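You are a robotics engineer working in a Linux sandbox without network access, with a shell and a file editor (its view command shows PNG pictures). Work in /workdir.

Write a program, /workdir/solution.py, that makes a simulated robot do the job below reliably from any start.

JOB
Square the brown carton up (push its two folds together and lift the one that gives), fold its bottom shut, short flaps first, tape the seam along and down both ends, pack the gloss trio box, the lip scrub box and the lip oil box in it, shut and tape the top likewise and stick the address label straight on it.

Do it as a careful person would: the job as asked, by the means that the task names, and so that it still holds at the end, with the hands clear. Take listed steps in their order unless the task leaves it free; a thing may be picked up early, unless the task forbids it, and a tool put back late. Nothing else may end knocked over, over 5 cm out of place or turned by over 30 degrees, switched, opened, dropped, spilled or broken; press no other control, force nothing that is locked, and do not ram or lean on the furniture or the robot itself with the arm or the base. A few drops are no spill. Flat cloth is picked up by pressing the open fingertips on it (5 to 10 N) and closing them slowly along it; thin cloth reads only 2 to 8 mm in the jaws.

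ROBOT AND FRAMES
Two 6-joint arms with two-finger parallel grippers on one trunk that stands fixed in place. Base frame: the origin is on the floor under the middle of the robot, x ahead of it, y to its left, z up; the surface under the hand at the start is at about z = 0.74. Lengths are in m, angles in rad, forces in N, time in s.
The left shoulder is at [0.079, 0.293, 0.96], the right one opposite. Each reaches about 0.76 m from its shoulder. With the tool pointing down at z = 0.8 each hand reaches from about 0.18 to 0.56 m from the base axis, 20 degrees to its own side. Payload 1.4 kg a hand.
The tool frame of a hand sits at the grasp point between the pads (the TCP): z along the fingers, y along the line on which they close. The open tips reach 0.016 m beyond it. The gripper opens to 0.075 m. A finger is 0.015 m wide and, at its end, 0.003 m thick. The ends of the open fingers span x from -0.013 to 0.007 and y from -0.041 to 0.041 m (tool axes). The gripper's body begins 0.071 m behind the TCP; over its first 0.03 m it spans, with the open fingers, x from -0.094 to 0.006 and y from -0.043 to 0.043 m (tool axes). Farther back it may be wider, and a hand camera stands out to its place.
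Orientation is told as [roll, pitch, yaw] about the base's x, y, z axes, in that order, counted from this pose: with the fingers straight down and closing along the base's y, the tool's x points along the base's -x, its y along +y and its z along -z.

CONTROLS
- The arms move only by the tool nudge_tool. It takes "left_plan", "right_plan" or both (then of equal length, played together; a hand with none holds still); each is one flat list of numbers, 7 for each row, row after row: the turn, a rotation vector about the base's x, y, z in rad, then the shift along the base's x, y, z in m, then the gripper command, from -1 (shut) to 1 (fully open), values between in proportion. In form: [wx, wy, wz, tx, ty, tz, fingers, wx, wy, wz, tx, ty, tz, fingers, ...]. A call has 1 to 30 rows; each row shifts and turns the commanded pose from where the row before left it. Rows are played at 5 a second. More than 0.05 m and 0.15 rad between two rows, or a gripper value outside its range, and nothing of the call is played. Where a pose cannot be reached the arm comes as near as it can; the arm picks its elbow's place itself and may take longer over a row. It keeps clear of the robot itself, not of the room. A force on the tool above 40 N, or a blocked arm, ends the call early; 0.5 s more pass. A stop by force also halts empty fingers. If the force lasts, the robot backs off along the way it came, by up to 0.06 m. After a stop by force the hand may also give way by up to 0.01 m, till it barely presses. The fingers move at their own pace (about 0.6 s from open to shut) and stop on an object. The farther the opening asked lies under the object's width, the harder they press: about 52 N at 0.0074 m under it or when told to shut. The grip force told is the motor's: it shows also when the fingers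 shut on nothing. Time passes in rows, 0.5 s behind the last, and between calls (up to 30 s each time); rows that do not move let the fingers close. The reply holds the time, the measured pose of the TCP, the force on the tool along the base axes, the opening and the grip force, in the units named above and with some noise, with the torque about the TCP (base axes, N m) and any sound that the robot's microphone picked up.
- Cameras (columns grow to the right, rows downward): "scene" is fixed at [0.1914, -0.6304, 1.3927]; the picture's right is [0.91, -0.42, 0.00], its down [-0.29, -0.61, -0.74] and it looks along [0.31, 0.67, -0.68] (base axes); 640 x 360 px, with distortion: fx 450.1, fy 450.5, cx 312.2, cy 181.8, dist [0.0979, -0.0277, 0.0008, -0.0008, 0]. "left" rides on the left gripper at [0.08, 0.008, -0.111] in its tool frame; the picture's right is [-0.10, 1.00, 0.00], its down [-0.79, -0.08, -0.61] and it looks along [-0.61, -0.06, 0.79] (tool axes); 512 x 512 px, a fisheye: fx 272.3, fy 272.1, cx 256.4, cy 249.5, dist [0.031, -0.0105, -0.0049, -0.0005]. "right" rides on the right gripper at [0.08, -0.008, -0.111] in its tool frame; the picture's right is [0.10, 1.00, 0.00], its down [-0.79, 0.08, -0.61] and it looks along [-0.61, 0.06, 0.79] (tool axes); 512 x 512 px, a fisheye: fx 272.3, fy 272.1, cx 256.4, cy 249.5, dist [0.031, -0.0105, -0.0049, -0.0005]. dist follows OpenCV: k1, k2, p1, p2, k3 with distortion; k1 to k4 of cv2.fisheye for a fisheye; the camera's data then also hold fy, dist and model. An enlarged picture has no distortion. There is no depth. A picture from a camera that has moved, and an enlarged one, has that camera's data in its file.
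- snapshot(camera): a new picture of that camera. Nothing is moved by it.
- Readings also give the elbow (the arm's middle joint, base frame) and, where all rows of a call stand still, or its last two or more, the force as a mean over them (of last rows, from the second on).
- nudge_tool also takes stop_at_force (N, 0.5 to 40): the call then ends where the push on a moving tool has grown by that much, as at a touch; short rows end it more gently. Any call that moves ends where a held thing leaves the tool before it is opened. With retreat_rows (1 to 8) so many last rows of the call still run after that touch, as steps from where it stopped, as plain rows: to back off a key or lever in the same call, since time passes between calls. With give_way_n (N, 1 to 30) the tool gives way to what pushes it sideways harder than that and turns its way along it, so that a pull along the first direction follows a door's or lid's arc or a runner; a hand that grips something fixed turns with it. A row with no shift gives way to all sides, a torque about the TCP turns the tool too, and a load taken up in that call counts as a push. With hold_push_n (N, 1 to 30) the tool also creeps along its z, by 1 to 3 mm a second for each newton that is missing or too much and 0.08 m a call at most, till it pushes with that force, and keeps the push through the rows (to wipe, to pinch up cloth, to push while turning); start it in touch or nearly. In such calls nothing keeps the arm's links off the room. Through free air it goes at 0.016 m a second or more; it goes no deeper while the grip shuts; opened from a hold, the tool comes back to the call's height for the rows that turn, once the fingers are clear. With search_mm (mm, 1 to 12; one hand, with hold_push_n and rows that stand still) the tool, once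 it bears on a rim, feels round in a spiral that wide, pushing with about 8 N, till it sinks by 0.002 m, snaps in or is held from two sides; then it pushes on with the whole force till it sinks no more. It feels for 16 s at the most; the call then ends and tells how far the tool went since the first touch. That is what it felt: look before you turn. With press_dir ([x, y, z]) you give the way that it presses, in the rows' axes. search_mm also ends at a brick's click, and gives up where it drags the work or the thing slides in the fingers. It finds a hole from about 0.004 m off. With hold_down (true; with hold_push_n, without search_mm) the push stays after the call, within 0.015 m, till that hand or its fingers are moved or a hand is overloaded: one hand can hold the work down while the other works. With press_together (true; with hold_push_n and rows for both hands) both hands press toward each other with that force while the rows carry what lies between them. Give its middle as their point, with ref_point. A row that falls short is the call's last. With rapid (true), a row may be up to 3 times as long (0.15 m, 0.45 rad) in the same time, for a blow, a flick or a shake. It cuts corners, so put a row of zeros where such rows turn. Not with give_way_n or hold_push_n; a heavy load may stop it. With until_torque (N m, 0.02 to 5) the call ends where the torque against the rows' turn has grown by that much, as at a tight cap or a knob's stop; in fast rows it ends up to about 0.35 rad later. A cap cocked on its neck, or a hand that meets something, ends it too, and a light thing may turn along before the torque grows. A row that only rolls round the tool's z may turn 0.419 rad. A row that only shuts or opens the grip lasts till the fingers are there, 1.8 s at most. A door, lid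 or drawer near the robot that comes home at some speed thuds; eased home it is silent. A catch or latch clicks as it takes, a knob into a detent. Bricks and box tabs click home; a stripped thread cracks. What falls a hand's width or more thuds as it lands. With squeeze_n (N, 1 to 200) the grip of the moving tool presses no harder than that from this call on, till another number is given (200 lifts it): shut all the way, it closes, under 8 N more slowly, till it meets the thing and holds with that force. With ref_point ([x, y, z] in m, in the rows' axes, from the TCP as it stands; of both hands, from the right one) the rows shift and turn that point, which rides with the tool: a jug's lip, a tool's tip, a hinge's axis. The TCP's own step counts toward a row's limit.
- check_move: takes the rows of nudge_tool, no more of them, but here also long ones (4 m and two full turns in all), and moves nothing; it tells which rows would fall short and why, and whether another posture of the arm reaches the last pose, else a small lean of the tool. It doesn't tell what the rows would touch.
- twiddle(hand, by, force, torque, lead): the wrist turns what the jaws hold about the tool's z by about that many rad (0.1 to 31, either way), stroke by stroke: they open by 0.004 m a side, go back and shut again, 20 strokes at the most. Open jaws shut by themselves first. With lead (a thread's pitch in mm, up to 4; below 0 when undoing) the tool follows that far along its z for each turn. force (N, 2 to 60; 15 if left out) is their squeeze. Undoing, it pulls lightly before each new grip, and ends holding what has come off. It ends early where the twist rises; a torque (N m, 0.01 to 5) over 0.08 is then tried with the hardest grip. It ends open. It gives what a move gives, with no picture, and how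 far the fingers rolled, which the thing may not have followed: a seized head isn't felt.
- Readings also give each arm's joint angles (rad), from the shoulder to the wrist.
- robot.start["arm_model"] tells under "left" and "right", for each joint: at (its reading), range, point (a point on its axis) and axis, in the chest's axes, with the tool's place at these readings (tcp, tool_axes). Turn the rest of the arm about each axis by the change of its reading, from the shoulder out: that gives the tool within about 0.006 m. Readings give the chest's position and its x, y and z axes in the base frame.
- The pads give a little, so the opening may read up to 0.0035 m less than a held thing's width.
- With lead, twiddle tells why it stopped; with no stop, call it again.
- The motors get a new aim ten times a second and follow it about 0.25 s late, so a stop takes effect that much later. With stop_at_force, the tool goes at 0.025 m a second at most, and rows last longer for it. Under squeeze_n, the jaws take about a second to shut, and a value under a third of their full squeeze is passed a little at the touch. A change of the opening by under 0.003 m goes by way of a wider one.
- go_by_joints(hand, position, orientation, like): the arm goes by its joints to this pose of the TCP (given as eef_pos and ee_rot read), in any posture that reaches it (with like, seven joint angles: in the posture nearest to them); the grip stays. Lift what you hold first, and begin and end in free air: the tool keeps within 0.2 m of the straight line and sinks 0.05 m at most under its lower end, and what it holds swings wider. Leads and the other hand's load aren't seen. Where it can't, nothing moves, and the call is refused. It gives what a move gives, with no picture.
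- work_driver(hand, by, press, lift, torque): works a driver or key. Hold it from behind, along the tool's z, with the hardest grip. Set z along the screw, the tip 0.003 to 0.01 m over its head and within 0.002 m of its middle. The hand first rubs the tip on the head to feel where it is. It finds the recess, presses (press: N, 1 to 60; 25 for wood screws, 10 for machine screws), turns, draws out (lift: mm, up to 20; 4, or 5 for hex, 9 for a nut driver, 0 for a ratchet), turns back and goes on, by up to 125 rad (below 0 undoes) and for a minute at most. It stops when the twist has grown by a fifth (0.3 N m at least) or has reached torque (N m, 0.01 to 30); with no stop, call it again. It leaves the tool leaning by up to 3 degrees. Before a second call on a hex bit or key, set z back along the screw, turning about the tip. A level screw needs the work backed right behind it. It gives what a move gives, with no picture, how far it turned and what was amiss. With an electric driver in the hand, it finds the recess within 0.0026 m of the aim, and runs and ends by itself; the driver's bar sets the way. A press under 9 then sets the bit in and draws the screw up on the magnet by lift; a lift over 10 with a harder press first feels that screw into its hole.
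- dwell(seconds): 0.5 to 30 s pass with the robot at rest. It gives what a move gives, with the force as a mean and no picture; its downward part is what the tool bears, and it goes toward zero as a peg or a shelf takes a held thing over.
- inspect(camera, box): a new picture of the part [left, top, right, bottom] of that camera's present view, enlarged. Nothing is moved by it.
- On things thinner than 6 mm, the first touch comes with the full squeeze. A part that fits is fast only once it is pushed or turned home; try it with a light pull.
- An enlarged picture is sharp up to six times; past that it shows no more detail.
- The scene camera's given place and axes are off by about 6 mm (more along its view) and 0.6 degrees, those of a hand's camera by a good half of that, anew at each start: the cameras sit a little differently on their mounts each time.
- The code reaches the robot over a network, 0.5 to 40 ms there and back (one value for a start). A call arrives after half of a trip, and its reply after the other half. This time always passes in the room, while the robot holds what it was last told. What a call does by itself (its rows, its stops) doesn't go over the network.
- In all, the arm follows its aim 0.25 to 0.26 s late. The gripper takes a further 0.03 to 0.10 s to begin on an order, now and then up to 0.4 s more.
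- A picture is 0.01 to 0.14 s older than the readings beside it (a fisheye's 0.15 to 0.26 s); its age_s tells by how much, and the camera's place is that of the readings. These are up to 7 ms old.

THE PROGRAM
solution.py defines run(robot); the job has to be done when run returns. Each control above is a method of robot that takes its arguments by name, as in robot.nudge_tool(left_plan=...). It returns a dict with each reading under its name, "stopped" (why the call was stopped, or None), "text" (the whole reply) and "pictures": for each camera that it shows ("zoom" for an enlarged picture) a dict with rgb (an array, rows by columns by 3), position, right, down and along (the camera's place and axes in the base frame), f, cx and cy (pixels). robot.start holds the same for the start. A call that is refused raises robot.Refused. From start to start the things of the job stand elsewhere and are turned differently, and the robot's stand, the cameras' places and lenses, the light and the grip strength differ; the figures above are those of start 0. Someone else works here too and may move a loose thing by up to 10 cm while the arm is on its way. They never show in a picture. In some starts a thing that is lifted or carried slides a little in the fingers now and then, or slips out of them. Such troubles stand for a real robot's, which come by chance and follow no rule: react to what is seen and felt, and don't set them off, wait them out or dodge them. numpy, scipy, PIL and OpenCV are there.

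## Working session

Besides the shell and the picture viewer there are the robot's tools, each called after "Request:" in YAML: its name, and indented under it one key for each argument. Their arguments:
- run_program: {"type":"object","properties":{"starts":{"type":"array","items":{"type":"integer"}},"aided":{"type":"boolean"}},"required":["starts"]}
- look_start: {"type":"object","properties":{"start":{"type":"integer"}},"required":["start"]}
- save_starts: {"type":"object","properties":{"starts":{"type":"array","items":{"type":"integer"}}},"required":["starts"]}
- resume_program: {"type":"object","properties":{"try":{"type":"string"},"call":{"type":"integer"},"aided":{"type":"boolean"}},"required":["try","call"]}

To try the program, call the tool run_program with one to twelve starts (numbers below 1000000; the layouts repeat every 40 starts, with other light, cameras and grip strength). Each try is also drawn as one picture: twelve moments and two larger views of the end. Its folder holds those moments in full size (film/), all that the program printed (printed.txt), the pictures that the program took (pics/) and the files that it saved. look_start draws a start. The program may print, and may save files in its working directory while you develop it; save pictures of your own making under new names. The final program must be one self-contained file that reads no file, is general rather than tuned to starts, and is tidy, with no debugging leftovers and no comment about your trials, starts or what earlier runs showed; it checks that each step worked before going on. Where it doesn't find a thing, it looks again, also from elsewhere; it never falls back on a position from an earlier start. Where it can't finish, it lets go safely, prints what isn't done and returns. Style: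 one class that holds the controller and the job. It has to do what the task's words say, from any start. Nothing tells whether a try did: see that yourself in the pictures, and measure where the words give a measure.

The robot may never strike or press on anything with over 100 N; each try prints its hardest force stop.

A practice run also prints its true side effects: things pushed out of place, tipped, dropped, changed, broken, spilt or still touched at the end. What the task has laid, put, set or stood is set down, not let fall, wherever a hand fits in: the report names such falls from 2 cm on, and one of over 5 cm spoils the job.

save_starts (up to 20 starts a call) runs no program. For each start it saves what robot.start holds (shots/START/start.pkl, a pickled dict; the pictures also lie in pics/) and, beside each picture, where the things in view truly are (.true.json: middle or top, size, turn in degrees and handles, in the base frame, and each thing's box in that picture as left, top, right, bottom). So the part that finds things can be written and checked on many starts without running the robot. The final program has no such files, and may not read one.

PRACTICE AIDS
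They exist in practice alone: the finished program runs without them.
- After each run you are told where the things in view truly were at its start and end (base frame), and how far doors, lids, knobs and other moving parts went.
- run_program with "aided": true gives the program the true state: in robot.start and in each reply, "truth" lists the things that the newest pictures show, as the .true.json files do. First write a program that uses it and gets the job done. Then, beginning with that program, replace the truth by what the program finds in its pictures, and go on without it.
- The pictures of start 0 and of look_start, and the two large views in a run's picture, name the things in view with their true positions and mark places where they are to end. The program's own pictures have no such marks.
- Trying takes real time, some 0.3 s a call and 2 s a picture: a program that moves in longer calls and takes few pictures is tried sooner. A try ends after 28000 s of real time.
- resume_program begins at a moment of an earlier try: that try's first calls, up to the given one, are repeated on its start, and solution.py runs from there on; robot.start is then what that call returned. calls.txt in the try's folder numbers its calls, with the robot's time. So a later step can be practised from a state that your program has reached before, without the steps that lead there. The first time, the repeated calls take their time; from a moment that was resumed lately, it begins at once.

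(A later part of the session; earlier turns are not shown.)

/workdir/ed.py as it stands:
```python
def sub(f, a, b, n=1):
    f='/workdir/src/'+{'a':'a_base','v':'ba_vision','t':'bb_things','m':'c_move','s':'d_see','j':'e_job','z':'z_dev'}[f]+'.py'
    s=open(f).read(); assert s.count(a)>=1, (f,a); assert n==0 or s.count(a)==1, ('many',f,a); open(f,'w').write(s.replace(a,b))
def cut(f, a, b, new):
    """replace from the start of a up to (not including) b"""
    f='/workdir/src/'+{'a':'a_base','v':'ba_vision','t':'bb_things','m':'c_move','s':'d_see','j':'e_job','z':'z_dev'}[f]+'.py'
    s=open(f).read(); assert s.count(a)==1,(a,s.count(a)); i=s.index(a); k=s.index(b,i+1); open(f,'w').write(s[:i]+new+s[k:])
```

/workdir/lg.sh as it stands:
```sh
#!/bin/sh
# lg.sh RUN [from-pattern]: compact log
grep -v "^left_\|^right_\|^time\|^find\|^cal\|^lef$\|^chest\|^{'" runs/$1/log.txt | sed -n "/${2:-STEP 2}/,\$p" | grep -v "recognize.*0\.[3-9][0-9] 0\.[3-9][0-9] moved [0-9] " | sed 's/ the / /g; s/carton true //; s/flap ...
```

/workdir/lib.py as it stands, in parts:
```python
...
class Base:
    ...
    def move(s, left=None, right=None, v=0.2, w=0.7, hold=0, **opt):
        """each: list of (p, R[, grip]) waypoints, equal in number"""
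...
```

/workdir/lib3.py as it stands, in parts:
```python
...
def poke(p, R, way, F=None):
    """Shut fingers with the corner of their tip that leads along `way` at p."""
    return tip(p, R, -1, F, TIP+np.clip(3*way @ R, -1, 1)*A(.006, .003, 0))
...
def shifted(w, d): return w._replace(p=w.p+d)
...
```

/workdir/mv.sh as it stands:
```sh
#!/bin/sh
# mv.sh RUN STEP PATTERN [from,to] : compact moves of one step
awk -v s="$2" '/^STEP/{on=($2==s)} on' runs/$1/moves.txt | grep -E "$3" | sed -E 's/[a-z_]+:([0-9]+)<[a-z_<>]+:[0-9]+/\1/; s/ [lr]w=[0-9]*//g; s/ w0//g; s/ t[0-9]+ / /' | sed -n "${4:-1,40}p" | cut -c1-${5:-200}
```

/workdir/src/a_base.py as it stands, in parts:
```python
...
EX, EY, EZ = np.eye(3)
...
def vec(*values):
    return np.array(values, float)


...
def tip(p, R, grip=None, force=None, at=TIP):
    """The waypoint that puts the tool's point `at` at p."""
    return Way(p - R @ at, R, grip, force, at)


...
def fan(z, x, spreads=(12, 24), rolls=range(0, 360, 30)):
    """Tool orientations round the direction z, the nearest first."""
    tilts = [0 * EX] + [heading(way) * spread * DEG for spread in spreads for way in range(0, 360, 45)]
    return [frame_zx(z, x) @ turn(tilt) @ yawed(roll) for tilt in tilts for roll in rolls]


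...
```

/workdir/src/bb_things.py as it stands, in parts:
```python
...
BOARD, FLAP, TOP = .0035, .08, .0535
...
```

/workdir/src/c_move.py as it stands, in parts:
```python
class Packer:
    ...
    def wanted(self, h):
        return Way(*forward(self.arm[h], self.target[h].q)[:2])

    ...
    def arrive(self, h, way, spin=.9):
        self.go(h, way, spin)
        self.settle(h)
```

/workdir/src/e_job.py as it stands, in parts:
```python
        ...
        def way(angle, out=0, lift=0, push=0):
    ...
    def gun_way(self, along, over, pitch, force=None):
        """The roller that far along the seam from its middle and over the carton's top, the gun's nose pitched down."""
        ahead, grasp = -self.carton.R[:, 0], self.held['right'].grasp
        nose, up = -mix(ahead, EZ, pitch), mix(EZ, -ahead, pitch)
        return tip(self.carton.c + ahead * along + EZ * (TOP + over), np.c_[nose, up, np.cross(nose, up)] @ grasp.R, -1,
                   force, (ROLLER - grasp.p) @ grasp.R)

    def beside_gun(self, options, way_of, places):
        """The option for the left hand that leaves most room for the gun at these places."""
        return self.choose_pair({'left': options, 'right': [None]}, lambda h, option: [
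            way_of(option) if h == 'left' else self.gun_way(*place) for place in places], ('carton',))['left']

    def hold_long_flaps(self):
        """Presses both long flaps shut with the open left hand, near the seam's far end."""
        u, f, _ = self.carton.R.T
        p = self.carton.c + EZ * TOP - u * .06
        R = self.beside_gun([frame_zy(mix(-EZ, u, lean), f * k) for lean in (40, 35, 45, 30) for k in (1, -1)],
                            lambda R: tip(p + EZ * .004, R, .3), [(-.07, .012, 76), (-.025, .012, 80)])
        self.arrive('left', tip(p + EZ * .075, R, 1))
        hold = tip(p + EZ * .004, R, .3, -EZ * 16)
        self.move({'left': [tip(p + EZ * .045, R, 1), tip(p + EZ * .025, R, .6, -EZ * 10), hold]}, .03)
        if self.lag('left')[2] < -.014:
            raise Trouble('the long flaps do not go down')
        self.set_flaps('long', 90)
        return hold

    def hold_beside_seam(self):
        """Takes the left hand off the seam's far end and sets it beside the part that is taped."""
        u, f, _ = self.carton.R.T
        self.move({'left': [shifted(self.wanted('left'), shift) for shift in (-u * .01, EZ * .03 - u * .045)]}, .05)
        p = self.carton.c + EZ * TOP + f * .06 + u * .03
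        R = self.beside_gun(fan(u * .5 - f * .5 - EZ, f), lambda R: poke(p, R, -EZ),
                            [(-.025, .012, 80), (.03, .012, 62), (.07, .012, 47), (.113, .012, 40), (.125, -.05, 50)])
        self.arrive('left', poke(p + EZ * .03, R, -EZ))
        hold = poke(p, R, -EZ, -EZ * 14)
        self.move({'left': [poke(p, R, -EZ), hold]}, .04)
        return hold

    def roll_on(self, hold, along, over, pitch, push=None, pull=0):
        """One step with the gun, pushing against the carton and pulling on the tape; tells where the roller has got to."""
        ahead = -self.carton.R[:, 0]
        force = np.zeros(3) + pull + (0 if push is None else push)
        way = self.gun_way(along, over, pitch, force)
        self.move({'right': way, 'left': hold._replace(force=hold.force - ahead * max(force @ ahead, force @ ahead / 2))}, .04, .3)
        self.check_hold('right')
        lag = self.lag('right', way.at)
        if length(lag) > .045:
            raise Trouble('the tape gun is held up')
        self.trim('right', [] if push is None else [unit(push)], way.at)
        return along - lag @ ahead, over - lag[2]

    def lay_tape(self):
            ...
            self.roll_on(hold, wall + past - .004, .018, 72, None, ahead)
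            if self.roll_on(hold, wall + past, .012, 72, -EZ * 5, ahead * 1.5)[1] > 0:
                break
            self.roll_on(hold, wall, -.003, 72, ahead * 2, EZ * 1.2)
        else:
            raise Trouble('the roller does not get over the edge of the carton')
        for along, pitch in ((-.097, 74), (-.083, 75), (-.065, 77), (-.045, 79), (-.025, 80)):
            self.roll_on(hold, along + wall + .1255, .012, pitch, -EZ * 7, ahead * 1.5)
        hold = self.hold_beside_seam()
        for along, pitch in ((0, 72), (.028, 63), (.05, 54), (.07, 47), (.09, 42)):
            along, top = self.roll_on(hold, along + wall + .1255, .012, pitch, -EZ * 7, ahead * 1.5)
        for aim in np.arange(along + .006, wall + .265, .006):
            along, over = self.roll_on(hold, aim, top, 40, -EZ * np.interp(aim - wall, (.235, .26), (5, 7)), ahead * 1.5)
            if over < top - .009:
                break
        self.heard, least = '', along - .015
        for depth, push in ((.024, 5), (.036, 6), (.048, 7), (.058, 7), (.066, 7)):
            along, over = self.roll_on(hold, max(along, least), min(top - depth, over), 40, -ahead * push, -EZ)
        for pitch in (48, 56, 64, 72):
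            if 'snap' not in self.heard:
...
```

```bash
cd /workdir; cat t65.py; ALL=1 python3 t65.py 063_start434 | cut -c1-260; grep -n "roller aim" runs/063_start434/moves.txt | head -44 | cut -c1-150
```

```text
import re,sys,os,numpy as np
ALL=os.environ.get('ALL')
for run in sys.argv[1:]:
  for step in ('6','13'):
    on=False; out=[]; heard=''
    for l in open(f'runs/{run}/moves.txt'):
        if l.startswith('STEP'): on=l.split()[1]==step
        m=on and re.search(r'roller aim (\S+) at (\S+) side (\S+) \| true gun c (\S+) handle (\S+)',l)
        if m:
            aim=eval(m[1]); c,h=[np.array(eval(m[i]),float) for i in (4,5)]; d=complex(*(h-c)[[0,2]])
            r=d/complex(-93,16.5); r/=abs(r); p=complex(c[0],c[2])+r*complex(141,50)
            if (ALL or aim[0]>50 and aim[1]<-15) and '*' not in ''.join(out): out.append(f'{p.real:.0f},{p.imag-53.5:.0f}/{180+np.degrees(np.angle(r)):.0f}'+'r'*('rip' in heard)+'*'*('snap' in heard))
        heard=l
    if out: print(run[9:],step,*out)
434 6 -165,-54/73 -151,-54/72 -138,-52/72 -129,-55/73 -131,-55/72 -129,-47/72 -127,-41/72 -129,-19/70r -128,-9/70 -123,7/71 -122,11/71 -115,12/73 -100,12/73 -95,12/73r -95,12/73 -83,12/75r -66,13/76r -41,13/79r -23,12/80r 8,11/72r 29,12/62r 57,11/55r 70,11/47r
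434 13 -166,-51/72 -148,-49/73 -137,-48/72 -129,-50/72r -127,-49/72 -127,-35/70r -128,-29/70 -127,-18/70r -127,-7/70 -119,7/72 -120,9/72 -113,16/72 -94,15/73 -86,11/74r -86,11/74 -81,11/75 -59,11/77r -38,12/79r -16,11/80r 11,11/73r 36,11/64r 57,12/54r 74,11/47
192:     roller aim -165,-50,72 at -164,-51 side 0 | true gun c -171,4,149 handle -127,3,234 carton -7,-6,1 0,0,1
194:     roller aim -150,-50,72 at -150,-51 side 1 | true gun c -156,4,149 handle -112,3,233 carton -7,-6,1 0,0,1
196:     roller aim -138,-50,72 at -138,-49 side -1 | true gun c -143,5,151 handle -99,4,235 carton -7,-6,1 0,0,1
198:     roller aim -126,-52,72 at -122,-53 side 1 | true gun c -136,2,148 handle -93,3,233 carton -7,-7,1 0,0,1
200:     roller aim -122,-54,72 at -120,-54 side 0 | true gun c -135,2,148 handle -90,2,232 carton -7,-7,1 0,0,1
202:     roller aim -120,-44,72 at -120,-46 side 3 | true gun c -132,0,156 handle -87,1,239 carton -7,-8,1 0,0,1
204:     roller aim -120,-34,72 at -119,-40 side 3 | true gun c -131,1,162 handle -86,2,246 carton -7,-8,0 0,0,1
206:     roller aim -120,-24,72 at -120,-18 side -3 | true gun c -127,5,184 handle -79,3,266 carton -7,-8,0 0,0,1
208:     roller aim -120,-13,72 at -121,-8 side -4 | true gun c -127,6,194 handle -79,4,277 carton -7,-8,0 0,0,1
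210:     roller aim -120,-3,72 at -117,7 side -8 | true gun c -125,10,210 handle -79,6,293 carton -7,-8,0 0,0,1
212:     roller aim -120,10,72 at -120,13 side -4 | true gun c -124,8,214 handle -78,5,298 carton -7,-8,0 0,0,1
214:     roller aim -116,20,72 at -115,14 side 0 | true gun c -121,6,215 handle -77,5,300 carton -7,-8,0 0,0,1
216:     roller aim -103,18,72 at -99,14 side 1 | true gun c -107,7,215 handle -64,6,300 carton -7,-8,0 0,0,1
218:     roller aim -99,12,72 at -93,11 side 5 | true gun c -101,3,215 handle -57,1,300 carton -7,-8,0 0,0,1
220:     roller aim -92,12,74 at -92,10 side 4 | true gun c -102,4,215 handle -59,4,300 carton -7,-8,0 0,0,1
222:     roller aim -78,12,75 at -80,10 side 1 | true gun c -94,6,215 handle -53,4,301 carton -7,-8,0 0,0,1
224:     roller aim -60,12,77 at -60,10 side 1 | true gun c -80,6,215 handle -41,4,302 carton -7,-8,0 0,0,1
226:     roller aim -40,12,79 at -38,11 side 0 | true gun c -63,7,214 handle -29,5,302 carton -7,-8,0 0,0,1
228:     roller aim -20,12,80 at -19,10 side 0 | true gun c -47,8,213 handle -14,6,302 carton -7,-8,0 0,0,1
234:     roller aim 5,12,72 at 10,11 side 1 | true gun c 3,6,214 handle 47,3,298 carton -7,-7,1 0,0,1
236:     roller aim 33,12,63 at 34,11 side 0 | true gun c 51,6,213 handle 110,4,288 carton -7,-7,1 0,0,1
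238:     roller aim 55,12,54 at 59,10 side 1 | true gun c 98,6,208 handle 166,4,275 carton -7,-7,1 0,0,1
240:     roller aim 75,12,47 at 74,10 side 2 | true gun c 131,6,201 handle 208,4,258 carton -7,-7,1 0,0,1
242:     roller aim 95,12,42 at 93,10 side 3 | true gun c 162,5,196 handle 244,4,245 carton -7,-7,1 0,0,1
244:     roller aim 99,10,40 at 99,11 side 0 | true gun c 173,6,194 handle 257,5,240 carton -7,-7,1 0,0,1
246:     roller aim 105,10,40 at 103,11 side 1 | true gun c 178,6,194 handle 261,4,239 carton -7,-7,1 0,0,1
248:     roller aim 111,10,40 at 109,11 side 2 | true gun c 185,6,193 handle 268,4,238 carton -7,-7,1 0,0,1
250:     roller aim 117,10,40 at 115,11 side 0 | true gun c 190,7,193 handle 274,6,238 carton -7,-7,1 0,0,1
252:     roller aim 123,10,40 at 137,-18 side 7 | true gun c 202,5,168 handle 282,6,220 carton -7,-7,1 0,0,1
254:     roller aim 137,-18,40 at 124,-21 side 12 | true gun c 204,3,158 handle 287,4,203 carton -6,-8,1 0,0,1
256:     roller aim 124,-26,40 at 117,-24 side 5 | true gun c 205,20,154 handle 288,23,198 carton -2,-11,1 0,0,4
258:     roller aim 122,-38,40 at 115,-34 side 3 | true gun c 203,24,145 handle 286,27,190 carton 0,-11,1 0,0,5
260:     roller aim 122,-48,40 at 115,-44 side 3 | true gun c 203,24,135 handle 287,28,181 carton 0,-12,1 0,0,5
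262:     roller aim 122,-56,40 at 115,-52 side 5 | true gun c 203,24,127 handle 286,28,173 carton 0,-12,1 0,0,5
264:     roller aim 115,-55,48 at 115,-57 side -1 | true gun c 181,25,132 handle 256,28,190 carton 0,-12,1 0,0,5
481:     roller aim -165,-50,72 at -164,-53 side 4 | true gun c -171,0,152 handle -127,0,236 carton -7,-2,-4 0,0,0
483:     roller aim -150,-50,72 at -150,-50 side 0 | true gun c -155,0,154 handle -112,-1,239 carton -7,-2,-4 0,0,0
485:     roller aim -138,-50,72 at -137,-50 side 0 | true gun c -142,1,155 handle -98,-1,239 carton -7,-2,-4 0,0,0
487:     roller aim -126,-52,72 at -120,-53 side 0 | true gun c -133,-1,153 handle -88,-3,238 carton -7,-2,-4 0,0,0
489:     roller aim -120,-54,72 at -118,-54 side -1 | true gun c -130,-1,154 handle -85,-2,237 carton -7,-2,-4 0,0,0
491:     roller aim -118,-44,72 at -118,-39 side -4 | true gun c -126,1,168 handle -79,-1,250 carton -7,-2,-4 0,0,0
493:     roller aim -118,-34,72 at -118,-33 side -4 | true gun c -126,1,174 handle -78,0,256 carton -7,-2,-4 0,0,0
495:     roller aim -118,-24,72 at -118,-22 side -3 | true gun c -126,1,185 handle -78,0,268 carton -7,-2,-4 0,0,0
497:     roller aim -118,-13,72 at -119,-10 side -2 | true gun c -126,1,196 handle -78,-2,279 carton -7,-2,-4 0,0,0
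```

```bash
cd /workdir; cat ed.py; grep -n "def shifted" -A4 src/a_base.py; grep -n "def poke" -A10 src/a_base.py; grep -n "def fan" -A8 src/a_base.py; sed -n 1,198p src/e_job.py
```

```text
def sub(f, a, b, n=1):
    f='/workdir/src/'+{'a':'a_base','v':'ba_vision','t':'bb_things','m':'c_move','s':'d_see','j':'e_job','z':'z_dev'}[f]+'.py'
    s=open(f).read(); assert s.count(a)>=1, (f,a); assert n==0 or s.count(a)==1, ('many',f,a); open(f,'w').write(s.replace(a,b))
def cut(f, a, b, new):
    """replace from the start of a up to (not including) b"""
    f='/workdir/src/'+{'a':'a_base','v':'ba_vision','t':'bb_things','m':'c_move','s':'d_see','j':'e_job','z':'z_dev'}[f]+'.py'
    s=open(f).read(); assert s.count(a)==1,(a,s.count(a)); i=s.index(a); k=s.index(b,i+1); open(f,'w').write(s[:i]+new+s[k:])
210:def shifted(way, shift):
211-    return way._replace(p=way.p + shift)
212-
213-
214-def fan(z, x, spreads=(12, 24), rolls=range(0, 360, 30)):
205:def poke(p, R, way, force=None):
206-    """Shut fingers, with the corner of their tip that leads along `way` at p."""
207-    return tip(p, R, -1, force, TIP + np.clip(3 * way @ R, -1, 1) * vec(.006, .003, 0))
208-
209-
210-def shifted(way, shift):
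211-    return way._replace(p=way.p + shift)
212-
213-
214-def fan(z, x, spreads=(12, 24), rolls=range(0, 360, 30)):
215-    """Tool orientations round the direction z, the nearest first."""
214:def fan(z, x, spreads=(12, 24), rolls=range(0, 360, 30)):
215-    """Tool orientations round the direction z, the nearest first."""
216-    tilts = [0 * EX] + [heading(way) * spread * DEG for spread in spreads for way in range(0, 360, 45)]
217-    return [frame_zx(z, x) @ turn(tilt) @ yawed(roll) for tilt in tilts for roll in rolls]
218-
219-
220-def pace(rows, gentle_end):
221-    """The fractions of a stretch that are done after each row."""
222-    done = np.cumsum([1] * int(np.ceil(rows - .999)) + [.6, .3, .1] if gentle_end and rows > 1.5

    # ------------------------------------------------------------ handling things

    def free_spot(self, wish, needs, margin, ignore=(), avoid=None, reach=1):
        """The place nearest to the wish, within the left arm's reach, where the balls `needs` find room on the table."""
        spots = at_height(wish, TABLE + .03) + square_grid(25, .01).reshape(-1, 3)
        centres, radii = spots[:, None] + needs[:, :3], needs[:, 3]
        gaps = [(box_gap(box, centres) - radii).min(1) for name, box in self.room.items()
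                if not name.startswith(('table', *ignore))]
        gaps += [ball_gap((centres, radii), avoid)] if avoid else []
        lack = np.maximum(-np.min(gaps, 0), 0) + np.maximum(length((spots - ARMS['left'].root)[:, :2]) - reach, 0)
        return spots[np.argmin(length((spots - wish) * (2, 1, 0)) + 10 * lack + 99 * ~self.on_table(spots, margin))]

    def ease_of(self, h, name, grasps, *goals):
        """How well the best of the grasps suits the thing where it lies and at the goals."""
        return self.rate(h, [lifts(grasp, self.room[name], *goals) for grasp in grasps], (name,)).max()

    def pick(self, h, name, grasps, *goals):
        """Takes the thing by the grasp that suits it best, also at the goals, and lifts it.

        Where glare hides its colour from the hand, a look from elsewhere has to confirm its place.
        """
        confirmed = False
        for _ in range(4):
            box = self.room[name]
            grasp = self.choose(h, grasps, lambda grasp: lifts(grasp, box, *goals), (name,))
            self.go(h, on(box, grasp, .07))
            moved_by = self.recognize(name, [self.snap(h)])
            if confirmed if moved_by is None else moved_by < .025:
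                break
            confirmed = moved_by is None and apart(box, self.locate(name, h)) < .015
        else:
            raise Trouble(f'the {name} is not where it was seen')
        box = self.room[name]
        self.move({h: on(box, grasp, .04)})
        self.settle(h)
        self.move({h: on(box, grasp)}, .05)
        self.jaws(h, -1)
        width, due = self.width(h) + .002, 2 * (HANDLE if name == 'tape gun' else box).half[1]
        if not .7 * due < width < due + .007:
            if name in BOXES and abs(width - 2 * box.half[2]) < .005:
                self.topple(h)
            raise Trouble(f'the {name} is not in the jaws')
        self.hold(h, name, self.room.pop(name), grasp)
        self.move({h: on(box, self.held[h].grasp, .06)}, .05)
        self.check_hold(h)

    def topple(self, h):
        """Tips a box that stands on its narrow side between the jaws back on to its broad one."""
        p, R = self.wanted(h)[:2]
        p, side = at_height(p, TABLE + .054), R[:, 1] * np.sign(R[:, 1] @ (HANDY[h] - p))
        self.jaws(h, 1)
        self.move({h: [Way(p + shift, R) for shift in (0, side * .055, side * .055 + EZ * .04)]}, .04)

    def hold(self, h, name, origin, grasp):
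        balls = balls_of(name)
        self.held[h] = Load(name, origin, grasp._replace(grip=-1),
                            np.c_[(balls[:, :3] - grasp.p) @ grasp.R, balls[:, 3]], GUN_WEIGHT if name == 'tape gun' else .6)

    def check_hold(self, h):
        if self.held[h] and self.width(h) < .01:
            (name, origin, grasp, _, _), (p, R) = self.held[h], self.pose(h)[:2]
            self.held[h] = None
            self.room[name] = Box(at_height(p - R @ grasp.R.T @ grasp.p, origin.c[2]), yawed(yaw_of(R @ grasp.R[0])), origin.half)
            raise Trouble(f'the {name} has slipped out of the jaws')

    def set_down(self, h, goal):
        """Lowers what is held from just over its place till it bears, and opens the jaws a little."""
        name, _, grasp, _, weight = self.held[h]
        self.check_hold(h)
        self.trim(h)
        self.move({h: on(goal, grasp, .02)}, .06)
        self.check_hold(h)
        self.trim(h, [EZ] if self.lag(h)[2] < -.012 else [])
        self.move({h: [on(goal, grasp, -.004), on(goal, grasp, -.006, -EZ * weight)]}, .03, rest=2)
        self.held[h], self.room[name] = None, goal
        self.target[h] = self.target[h]._replace(wrench=np.zeros(6))
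        self.jaws(h, -1)
        self.jaws(h, opening(self.width(h) + (.03 if name == 'tape gun' else .013)))

    def put(self, h, goal):
        self.go(h, on(goal, self.held[h].grasp, .06), .6)
        self.set_down(h, goal)
        self.move({h: shifted(self.wanted(h), EZ * .07)})

    def slide(self, name, goal, holds, force):
        """Presses fingertips on the thing and draws it to the goal."""
        box, press = self.room[name], (-.006, -EZ * force)
        self.meet({h: finger_on(h, box, holds[h], .035) for h in holds})
        self.move({h: [finger_on(h, box, holds[h]), finger_on(h, box, holds[h], *press)] for h in holds}, .04)
        for share in np.linspace(0, 1, int(apart(box, goal) / .05) + 2)[1:]:
            self.move({h: finger_on(h, between(box, goal, share), holds[h], *press) for h in holds}, .06)
            for h in holds:
                self.trim(h, [EZ])
        self.move({h: [finger_on(h, goal, holds[h]), finger_on(h, goal, holds[h], .04)] for h in holds})
        self.room[name] = goal

    def rake(self, h, name):
        """Draws a thing that lies too far off toward the arm: a box by its top, the gun by its hub or its roll."""
        box = self.room[name]
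        ways = heading(yaw_of(HANDY[h] - box.c) + vec(0, 15, -15, 30, -30, 45, -45, 60, -60)[:, None])
        swept = corners(box) + ways[:, None, None] * np.linspace(.03, .1, 5)[:, None, None]
        gaps = [box_gap(solid, swept).min((1, 2)) for other, solid in self.room.items() if other not in (name, 'table')]
        way = ways[np.argmax(np.minimum(np.min(gaps, 0), .02) - np.arange(len(ways)) * .0008)]
        goal, back = box._replace(c=box.c + way * .09), -way @ box.R
        if name == 'tape gun':
            points, force = [ROLL + EZ * .025 + back * x for x in (.027, 0, -.036)], 9
        else:
            points, force = [back * .55 / np.abs(back / box.half).max() + EZ * box.half[2]], 3.5
        hold = self.choose(h, holds_at(points), lambda hold: [
            finger_on(h, box, hold, .035), finger_on(h, box, hold), finger_on(h, goal, hold)], (name,))
        self.slide(name, goal, {h: hold}, force)

    def shift_box(self, name, tries, reach, avoid=None):
        """Carries a box to a free spot within that reach; one that is hard to grasp is only drawn nearer."""
        if self.ease_of('left', name, grasps_on(name, LEANING)) < max(.55 - .1 * tries, .25):
            return self.rake('left', name)
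        spot = self.free_spot(HANDY['left'], np.array([[0, 0, 0, .07], [0, 0, .11, .105]]), .05, (name,), avoid, reach)
        self.pick('left', name, grasps_on(name, LEANING))
        grasp, azimuth = self.held['left'].grasp, yaw_of(spot - ARMS['left'].root)
        goals = [Box(at_height(spot, TABLE + THINGS[name].half[2]), yawed(azimuth + yaw + flip), THINGS[name].half)
                 for yaw in (0, 20, -20, 45, -45, 70, -70) for flip in symmetries(name)]
        self.put('left', self.choose('left', goals, lambda goal: [on(goal, grasp, .06), on(goal, grasp, .02)]))

    def park(self, name):
        """Sees to it that a box lies out of the carton's way."""
        for tries in range(5):
            if (box_gap(self.locate(name, 'left'), self.zone[0]) - self.zone[1]).min() > -.01:
                return
            self.shift_box(name, tries, .56, self.zone)

    def fetch(self, name):
        """Takes a box from straight above, first bringing it to where that can be done."""
        for tries in range(6):
            self.locate(name, 'left')
            if self.ease_of('left', name, grasps_on(name, UPRIGHT)) > .4 - .07 * tries:
                return self.pick('left', name, grasps_on(name, UPRIGHT))
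            self.shift_box(name, tries, .43)
        raise Trouble(f'the {name} does not come within reach')

    # ------------------------------------------------------------ getting ready

    def survey(self):
        """Finds the table and the things on it, and gauges the arms."""
        self.room = dict(FIXTURES, unseen=block((.6, 0, TABLE), (.45, 1, .1)))
        views = self.overview(GLANCES)
        self.gauge_wood(views)
        self.chart_room(views)
        self.find('flat carton', views)
        for _ in range(3):
            aim = self.room['flat carton'].c
            gauges = [view for h in HANDS for view in self.gauge(h, aim, 8)]
            self.find('flat carton', views + gauges)
            if length(self.room['flat carton'].c - aim) < .045:
                break
        self.calibrate(gauges, True)
        views += gauges
        self.calibrate(views, False)
        self.chart_room(views)
        for name in (*BOXES, 'label feeder', 'tape gun'):
            self.find(name, views)
        del self.room['unseen']
        self.gun_home = self.locate('tape gun', 'right')
        self.rest('right')
        self.locate('label feeder', 'left')

    def make_room(self):
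        """Chooses the places for the work and takes the boxes out of them."""
        loose, flat, feeder = (*BOXES, 'flat carton'), self.room['flat carton'], self.room['label feeder']
        way_to_label = feeder.c - feeder.R[:, 1] * vec(.1, .15, .2)[:, None], np.zeros(3)
        for work, (wish, yaw, balls, margin, reach) in WORK.items():
            balls = np.c_[balls[:, :3] @ yawed(yaw).T, balls[:, 3]]
            wish = self.spots[wish].c if wish in WORK else vec(*wish, 0)
            spot = self.free_spot(wish, balls, margin, loose, way_to_label if work == 'long flaps' else None, reach)
            self.spots[work] = Box(at_height(spot, flat.c[2]), yawed(yaw), flat.half)
        zone = [(self.spots[work], WORK[work].balls) for work in WORK]
        zone += [(between(flat, self.spots['squaring'], share), FLAT_BALLS) for share in (.2, .4, .6, .8)]
        zone += [(self.spots['long flaps'], np.array([[0, .15, 0, .09]]))]
        self.zone = np.vstack([box.c + balls[:, :3] @ box.R.T for box, balls in zone]), np.hstack([balls[:, 3] for _, balls in zone])
        for name in sorted(BOXES, key=lambda name: length(self.room[name].c - ARMS['left'].root)):
            self.park(name)

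    def lay_flat(self):
        """Slides the flat carton to its place, with a fold toward each hand."""
        for tries in range(5):
            flat, goal = self.locate('flat carton', *HANDS), self.spots['squaring']
            if apart(flat, goal) < .025 + .005 * tries:
                return
            options = {h: holds_at([vec(k * x, y, .002) for x in (.16, .11, .06, -.06) for y in (0, -.09, .09)])
                       for h, k in zip(HANDS, (-1, 1))}
            places = [between(flat, goal, share) for share in (0, .5, 1)]
            holds = self.choose_pair(options, lambda h, hold: [finger_on(h, flat, hold, .035)]
                                     + [finger_on(h, box, hold) for box in places], ('flat carton',))
            self.slide('flat carton', goal, holds, 5)
        raise Trouble('the flat carton does not come to its place')

    # ------------------------------------------------------------ the carton
```

```bash
cd /workdir; python3 - <<'E'
from ed import *
cut('j','    def hold_beside_seam(self):','    def roll_on(','''    def hold_taped_part(self):
        """Takes the left hand off the seam's far end and sets it beside the part that is taped; tells that hold and one on the seam."""
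        u, f, _ = self.carton.R.T
        self.move({'left': [shifted(self.wanted('left'), shift) for shift in (-u * .01, EZ * .03 - u * .045)]}, .05)
        beside, upon = (self.carton.c + EZ * TOP + f * across + u * .03 for across in (.06, .005))
        R = self.beside_gun(fan(u * .5 - f * .5 - EZ, f), lambda R, along: poke(beside if along < .08 else upon, R, -EZ),
                            [(-.025, .012, 80), (.03, .012, 62), (.07, .012, 47), (.095, .012, 42), (.125, -.05, 50)])
        self.arrive('left', poke(beside + EZ * .03, R, -EZ))
        holds = [poke(p, R, -EZ, -EZ * 14) for p in (beside, upon)]
        self.move({'left': [poke(beside, R, -EZ), holds[0]]}, .04)
        return holds

''')
sub('j',"way_of(option) if h == 'left' else self.gun_way(*place)","way_of(option, place[0]) if h == 'left' else self.gun_way(*place)")
sub('j',"lambda R: tip(p + EZ * .004, R, .3), [(-.07","lambda R, _: tip(p + EZ * .004, R, .3), [(-.07")
sub('j',"        hold = self.hold_beside_seam()\n","        hold, on_seam = self.hold_taped_part()\n")
sub('j',"        for aim in np.arange(along + .006, wall + .265, .006):","""        self.move({'left': [shifted(way._replace(force=None), EZ * lift) for way, lift in
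                            ((hold, 0), (hold, .025), (on_seam, .025), (on_seam, 0))] + [hold := on_seam]}, .05)
        for aim in np.arange(along + .006, wall + .265, .006):""")
sub('j',"        return tip(self.carton.c + ahead * along + EZ * (TOP + over), np.c_","        return tip(self.carton.c + self.carton.R @ vec(-along, -.004, TOP + over), np.c_")
E
grep -n "def set_carton" -A14 src/d_see.py; sed -n '/def see_carton/,/def bare_seam/p' src/d_see.py; ./lg.sh 063_start403 "STEP 2" 170 | head -60
```

```text
246:    def set_carton(self, carton):
247-        self.carton = carton
248-        self.room.pop('flat carton', None)
249-        self.room.update(panels(carton))
250-
251-    def fit_carton(self, guess, views, skew, flaps):
252-        """How well a carton near the guess fits the pictures, that carton and the cameras; skew and flaps are spreads."""
253-        def carton_at(x):
254-            return settled(Carton(guess.c + vec(x[0], x[1], 0), yawed(x[2]) @ guess.R, guess.skew + x[3],
255-                                  guess.flaps + vec(x[4:], OPEN)))
256-
257-        def model(x, eye):
258-            boxes = panels(carton_at(x)).values()
259-            return edges_of(boxes, .016), boxes
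260-
    def see_carton(self, others=(), skew=2, flaps=3):
        """Takes the carton's place and angles from new pictures; it may also be in one of the other states."""
        for tries in range(4):
            states = [self.carton, *others]
            points = np.vstack([corners(box) for box in panels(self.carton).values()])
            views = [self.look(h, points, (25, 65), ['carton']) for h in HANDS]
            fits = [self.fit_carton(state, views, skew, flaps) for state in states]
            if max(fit[0] for fit in fits) < .45:
                for c, R, *angles in states * (24 * (1 + min(tries, 1)) // len(states)):
                    x, y, yaw = self.rng.normal(size=3) * (.06, .06, 12 + 20 * tries)
                    fits.append(self.fit_carton(Carton(c + vec(x, y, 0), yawed(yaw) @ R, *angles), views, skew + 3 * tries, flaps))
            support, carton, cameras = max(fits, key=lambda fit: fit[0])
            if support > .3 and carton.R[2, 2] > .5 and carton.flaps[0, 2:].min() < 80:
                scanned = self.scan_flaps(carton, views, cameras)
                if np.abs(scanned.flaps - carton.flaps).max() > 10:
                    support, carton, _ = self.fit_carton(scanned, views, 2, 3)
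            if support > .36 and self.on_table(carton.c, .03):
                self.set_carton(faced_up(carton))
            if support > .38 and length(carton.c - states[0].c) < .05 and length(turn_of(carton.R @ states[0].R.T)) < .5:
                return views
        raise Trouble('the carton is not seen clearly')

    def bare_seam(self):
S2 176 t289
  #37 recognize flat carton 0.73 0.29 moved 3 err -1,-2 -0.2 at 461,-268 -64 locate:1214
  #39 recognize flat carton 0.60 0.25 moved 130 err -5,3 -0.2 at 328,-137 -102 locate:1214
  #41 recognize flat carton 0.66 0.26 moved 4 err -2,0 -0.3 at 330,-140 -102 locate:1214
  #43 recognize flat carton 0.43 0.26 moved 119 err -4,3 0.1 at 320,-126 -103 locate:1214
  #45 recognize flat carton 0.68 0.25 moved 3 err -3,1 0.2 at 321,-128 -103 locate:1214
  #47 recognize flat carton 0.56 0.25 moved 120 err -4,3 -0.3 at 304,-114 -108 locate:1214
  #49 recognize flat carton 0.67 0.25 moved 3 err -2,2 -0.0 at 306,-115 -107 locate:1214
  #51 recognize flat carton 0.60 0.27 moved 116 err -5,4 -0.4 at 300,-112 -108 locate:1214
TROUBLE T flat carton does not come to its place ['square:1537', 'open_tube:1548', 'lay_flat:1530']
  #55 recognize flat carton 0.69 0.26 moved 116 err -5,2 -0.1 at 298,-113 -108 locate:1214
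  #57 recognize flat carton 0.67 0.29 moved 3 err -3,2 0.2 at 300,-113 -107 locate:1214
  #59 recognize flat carton 0.61 0.28 moved 115 err 0,1 0.2 at 301,-114 -107 locate:1214
  #61 recognize flat carton 0.68 0.26 moved 4 err -1,1 -0.4 at 300,-114 -108 locate:1214
  #63 recognize flat carton 0.58 0.29 moved 115 err 1,-1 0.1 at 299,-116 -107 locate:1214
  #67 recognize flat carton 0.61 0.25 moved 110 err 3,3 0.2 at 298,-111 -107 locate:1214
  #69 recognize flat carton 0.68 0.26 moved 5 err 0,1 -0.3 at 295,-113 -107 locate:1214
  #71 recognize flat carton 0.61 0.26 moved 106 err 1,3 0.4 at 295,-111 -106 locate:1214
  #73 recognize flat carton 0.68 0.29 moved 5 err -2,0 0.5 at 291,-114 -106 locate:1214
TROUBLE T flat carton does not come to its place ['square:1537', 'open_tube:1548', 'lay_flat:1530']
  #75 recognize flat carton 0.70 0.22 moved 106 err -2,1 -0.3 at 289,-113 -107 locate:1214
  #77 recognize flat carton 0.63 0.27 moved 3 err 0,0 -0.1 at 291,-114 -107 locate:1214
  #79 recognize flat carton 0.51 0.22 moved 104 err 1,2 -0.1 at 291,-111 -106 locate:1214
  #81 recognize flat carton 0.69 0.24 moved 2 err 1,0 -0.2 at 291,-113 -107 locate:1214
  #83 recognize flat carton 0.57 0.22 moved 103 err 0,3 -0.6 at 288,-111 -107 locate:1214
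  #85 recognize flat carton 0.64 0.23 moved 3 err -2,1 -0.5 at 286,-113 -107 locate:1214
  #87 recognize flat carton 0.56 0.26 moved 100 err 1,2 0.1 at 287,-112 -106 locate:1214
  #89 recognize flat carton 0.62 0.28 moved 3 err 3,2 0.0 at 289,-111 -106 locate:1214
  #91 recognize flat carton 0.54 0.24 moved 100 err 5,4 -0.2 at 290,-109 -106 locate:1214
  #93 recognize flat carton 0.66 0.29 moved 6 err 1,2 0.3 at 286,-111 -106 locate:1214
TROUBLE T flat carton does not come to its place ['square:1537', 'open_tube:1548', 'lay_flat:1530']
  #95 recognize flat carton 0.62 0.27 moved 94 err -3,3 0.3 at 281,-109 -106 locate:1214
  #97 recognize flat carton 0.57 0.24 moved 4 err -1,0 0.2 at 283,-112 -106 locate:1214
  #99 recognize flat carton 0.55 0.25 moved 96 err 2,2 0.6 at 285,-111 -105 locate:1214
  #101 recognize flat carton 0.59 0.24 moved 6 err -1,0 -0.1 at 282,-112 -106 locate:1214
  #103 recognize flat carton 0.56 0.23 moved 96 err 2,3 -0.3 at 283,-109 -106 locate:1214
  #105 recognize flat carton 0.62 0.27 moved 1 err 2,2 -0.1 at 284,-110 -106 locate:1214
  #107 recognize flat carton 0.59 0.23 moved 95 err 3,3 -0.0 at 283,-109 -106 locate:1214
  #109 recognize flat carton 0.61 0.29 moved 5 err 1,1 0.7 at 282,-111 -105 locate:1214
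  #111 recognize flat carton 0.53 0.24 moved 93 err 3,2 0.6 at 282,-110 -105 locate:1214
  #113 recognize flat carton 0.55 0.28 moved 5 err -1,1 0.2 at 279,-111 -105 locate:1214
TROUBLE T flat carton does not come to its place ['square:1537', 'open_tube:1548', 'lay_flat:1530']
  #115 recognize flat carton 0.70 0.27 moved 35 err 3,-2 0.0 at 288,-87 -94 locate:1214
  #117 recognize flat carton 0.64 0.24 moved 11 err 5,-1 0.2 at 288,-75 -91 locate:1214
  #119 289,3,824 u-4,-100,0 skew 2 1,1,0,1/0,0,0,0 | guess off 0,13,0 0,0,2 | fit 0.49/4 err 4,1,0 0,0,0 -0 0,0,-1,-1 open_tube:1604
S3 622 t1240
TROUBLE T left arm cannot reach its place ['stand_up:1654', 'place_carton:1648', 'lead_carton:1629', 'arrive:987', 'go:958']
  #121 289,3,824 u-4,-100,0 skew 2 1,1,0,1/0,0,0,0 | guess off 4,1,0 0,0,0 | fit 0.53/6 err 2,1,0 0,0,0 0 84,83,-3,4 work:2178
  #123 350,-105,871 u20,-98,0 skew 9 1,1,1,1/0,1,0,1 | guess off 30,-25,-1 0,0,-12 | fit 0.57/3 err 2,2,-1 0,0,0 -0 1,-2,0,1 lead_carton:1640
  #125 380,-122,871 u2,-100,0 skew 2 1,1,1,1/0,1,0,1 | guess off 0,-8,-1 0,0,-1 | fit 0.61/3 err 2,3,-1 0,0,0 -0 0,-2,-2,2 lead_carton:1640
S4 666 t1346
  #127 385,-121,871 u-2,-100,0 skew 1 94,94,0,1/0,1,0,1 | guess off -2,3,-1 0,0,2 | fit 0.59/1 err 0,4,-1 0,0,0 0 2,2,-2,2 fold_short_flaps:1846
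S5 705 t1446
  #129 411,-161,871 u85,-53,0 skew 2 94,94,-1,1/0,1,0,1 | guess off 9,1,-1 0,0,0 | fit 0.52/3 err 3,1,-1 0,0,0 -1 0,2,-1,1 lead_carton:1640
  #131 415,-166,871 u85,-52,0 skew 2 94,94,52,52/0,1,0,1 | guess off 0,6,-1 0,0,-1 | fit 0.64/1 err 5,2,-1 0,0,0 -0 1,3,0,0 fold_long_flaps:1859
S6 749 t1546
stopped 803 roll_on:2323<lay_tape:1974<tape:2003 stopped in row 5 (left hand): arm was blocked (hand on something o
stopped 807 roll_on:2323<lay_tape:1977<tape:2003 stopped in row 6 (left hand): arm was blocked (hand on something o
stopped 808 roll_on:2323<lay_tape:1977<tape:2003 stopped in row 3 (left hand): arm was blocked (hand on something o
stopped 814 tape:2004<logged:2343<work:2178 stopped in row 13 (right hand): held thing left tool; comm
```

```bash
cd /workdir; cat mont.py; python3 - <<'E'
import cv2,numpy as np
ims=[cv2.imread(f'runs/063_start403/{n}.png') for n in ('036_l','037_r','046_l','047_r')]
cv2.imwrite('v/m.png',np.vstack([np.hstack(ims[:2]),np.hstack(ims[2:])]))
E
grep -n "find\|STEP [12]" runs/063_start403/log.txt | head -12; ./mv.sh 063_start403 2 slide 1,22 230
```

```text
import sys, cv2, numpy as np
def mont(files,out,cols=3,h=None,label=True):
    ims=[cv2.imread(f) if isinstance(f,str) else f for f in files]
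    if h: ims=[cv2.resize(i,(int(i.shape[1]*h/i.shape[0]),h),interpolation=cv2.INTER_AREA) for i in ims]
    H=max(i.shape[0] for i in ims); W=max(i.shape[1] for i in ims)
    rows=(len(ims)+cols-1)//cols
    o=np.zeros((rows*H,cols*W,3),np.uint8)
    for k,i in enumerate(ims):
        i=i.copy()
        if label and isinstance(files[k],str): cv2.putText(i,files[k].split('/')[-1][:-4],(4,16),0,0.5,(0,255,0),1)
        o[k//cols*H:k//cols*H+i.shape[0],k%cols*W:k%cols*W+i.shape[1]]=i
    cv2.imwrite(out,o)
if __name__=='__main__':
    mont(sys.argv[4:],sys.argv[1],int(sys.argv[2]),int(sys.argv[3]) or None)
1:STEP 0 find the things call 0 t0 real 0
3:find flat carton 0.44 -5,29 0.7 at 462,-229 -62
4:find flat carton 0.59 -10,18 0.7 at 457,-240 -62
7:find gloss trio box 0.56 2,3 1.7 at 305,-3 -149
8:find lip scrub box 0.45 -9,2 -0.8 at 499,215 -63
9:find lip oil box 0.48 1,5 1.7 at 197,151 -104
10:find label feeder 0.3 -10,4 -3.3 at 501,92 -98
11:find tape gun 0.6 3,2 -4.3 at 328,-563 4
14:STEP 1 make room call 86 t168 real 409
66:STEP 2 square the carton up call 176 t289 real 524
160:STEP 10 pack the lip oil box call 1052 t2202 real 2295
165:STEP 11 fold the top's short flaps call 1080 t2260 real 2343
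184 983 l:387,-124,799 lag1,-1,2 F1,0,2 off20/2 q-55,54,69,33,89,42 bw=178
185 983 r:531,-409,800 lag1,-2,1 F-8,1,0 off12/2 q-10,53,69,49,89,-41 bw=178
186 1425 l:384,-123,763 lag3,-2,-3 F0,1,10 off55/6 q-55,57,72,27,89,42 r:531,-410,764 lag1,-1,-5 F2,0,12 off46/4 q-9,56,71,44,91,-42 bw=178
187 1427 l:379,-104,763 lag-6,8,-4 F5,-6,2 off29/5 q-55,51,85,17,89,42 r:516,-399,767 lag-16,10,-8 F6,-3,4 off29/4 q-8,49,86,33,91,-41 bw=178
188 1427 l:362,-70,763 lag-3,2,-3 F3,-6,1 off27/5 q-54,46,96,14,89,42 r:478,-374,767 lag-8,6,-8 F6,-3,4 off31/5 q-5,42,98,29,91,-41 bw=178
189 1427 l:346,-40,762 lag-1,0,-2 F4,-6,2 off25/4 q-53,40,106,10,88,41 r:445,-348,767 lag-7,2,-7 F6,-4,4 off29/4 q-2,36,109,24,90,-40 bw=178
190 1427 l:332,-13,762 lag-1,0,-2 F4,-5,2 off23/4 q-53,36,114,6,88,41 r:414,-327,766 lag-8,3,-7 F6,-3,3 off28/4 q1,31,119,20,91,-40 bw=178
191 1427 l:319,11,762 lag-2,2,-2 F2,-5,0 off23/4 q-52,31,122,2,88,41 r:373,-311,766 lag2,11,-6 F5,-3,4 off24/4 q6,26,127,18,93,-39 bw=178
192 1427 l:296,48,753 lag8,-9,7 F2,-5,-2 off8/2 q-52,28,131,0,88,40 r:342,-282,763 lag1,4,-3 F4,-3,2 off22/4 q11,21,135,15,91,-38 bw=178
193 1427 l:280,77,753 lag12,-12,8 F2,-4,-2 off2/2 q-50,24,138,-2,89,40 r:317,-250,763 lag-6,-4,-4 F4,-2,2 off20/4 q18,17,142,11,90,-37 bw=178
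194 1427 l:267,98,753 lag11,-9,8 F2,-4,-2 off3/2 q-50,20,144,-5,88,39 r:289,-227,763 lag-11,-3,-4 F5,-1,2 off20/3 q27,13,147,8,91,-36 bw=178
195 1430 l:279,87,807 lag-1,3,-1 F-1,0,-4 off10/2 q-49,10,140,6,88,39 r:279,-228,807 lag1,-2,-2 F0,0,-3 off9/2 q27,3,144,24,90,-36 bw=178
208 983 l:361,17,800 lag3,-1,0 F1,0,2 off16/2 q-46,41,92,40,90,41 bw=178
209 983 r:296,-296,801 lag0,1,-1 F-2,1,2 off11/2 q9,5,144,22,91,-37 bw=178
210 1425 l:359,18,763 lag5,-2,-3 F0,1,11 off35/3 q-47,45,94,34,90,41 r:291,-296,763 lag6,0,-4 F-1,0,16 off19/2 q9,13,147,12,91,-36 bw=178
211 1427 l:346,29,765 lag-12,13,-6 F4,-4,2 off25/4 q-47,38,106,24,90,41 r:292,-287,764 lag-1,13,-4 F4,-3,3 off20/5 q14,13,148,9,94,-36 bw=178
212 1427 l:316,59,765 lag-9,7,-6 F5,-4,1 off27/4 q-47,32,117,20,89,41 r:286,-260,763 lag-2,8,-4 F3,-4,3 off23/6 q21,13,148,10,93,-36 bw=178
213 1427 l:273,100,755 lag7,-11,4 F3,-2,-3 off8/1 q-49,28,128,18,89,40 r:280,-230,763 lag-1,0,-4 F-2,-5,4 off25/6 q27,13,148,10,91,-36 bw=178
214 1430 l:273,94,806 lag6,-4,-1 F0,1,-4 off11/2 q-49,19,125,29,90,40 r:289,-218,808 lag-11,-12,-3 F0,0,-3 off10/2 q27,3,143,21,89,-36 bw=178
227 983 l:354,28,800 lag2,-1,0 F0,0,2 off15/2 q-46,38,96,38,90,41 bw=178
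228 983 r:284,-283,801 lag1,-1,-1 F1,-2,2 off11/2 q4,24,123,46,89,0 bw=178
229 1425 l:351,30,762 lag4,-3,-3 F0,0,10 off33/3 q-46,42,99,31,90,41 r:284,-284,764 lag1,-1,-4 F2,-1,14 off20/1 q5,31,124,38,89,0 bw=178
```

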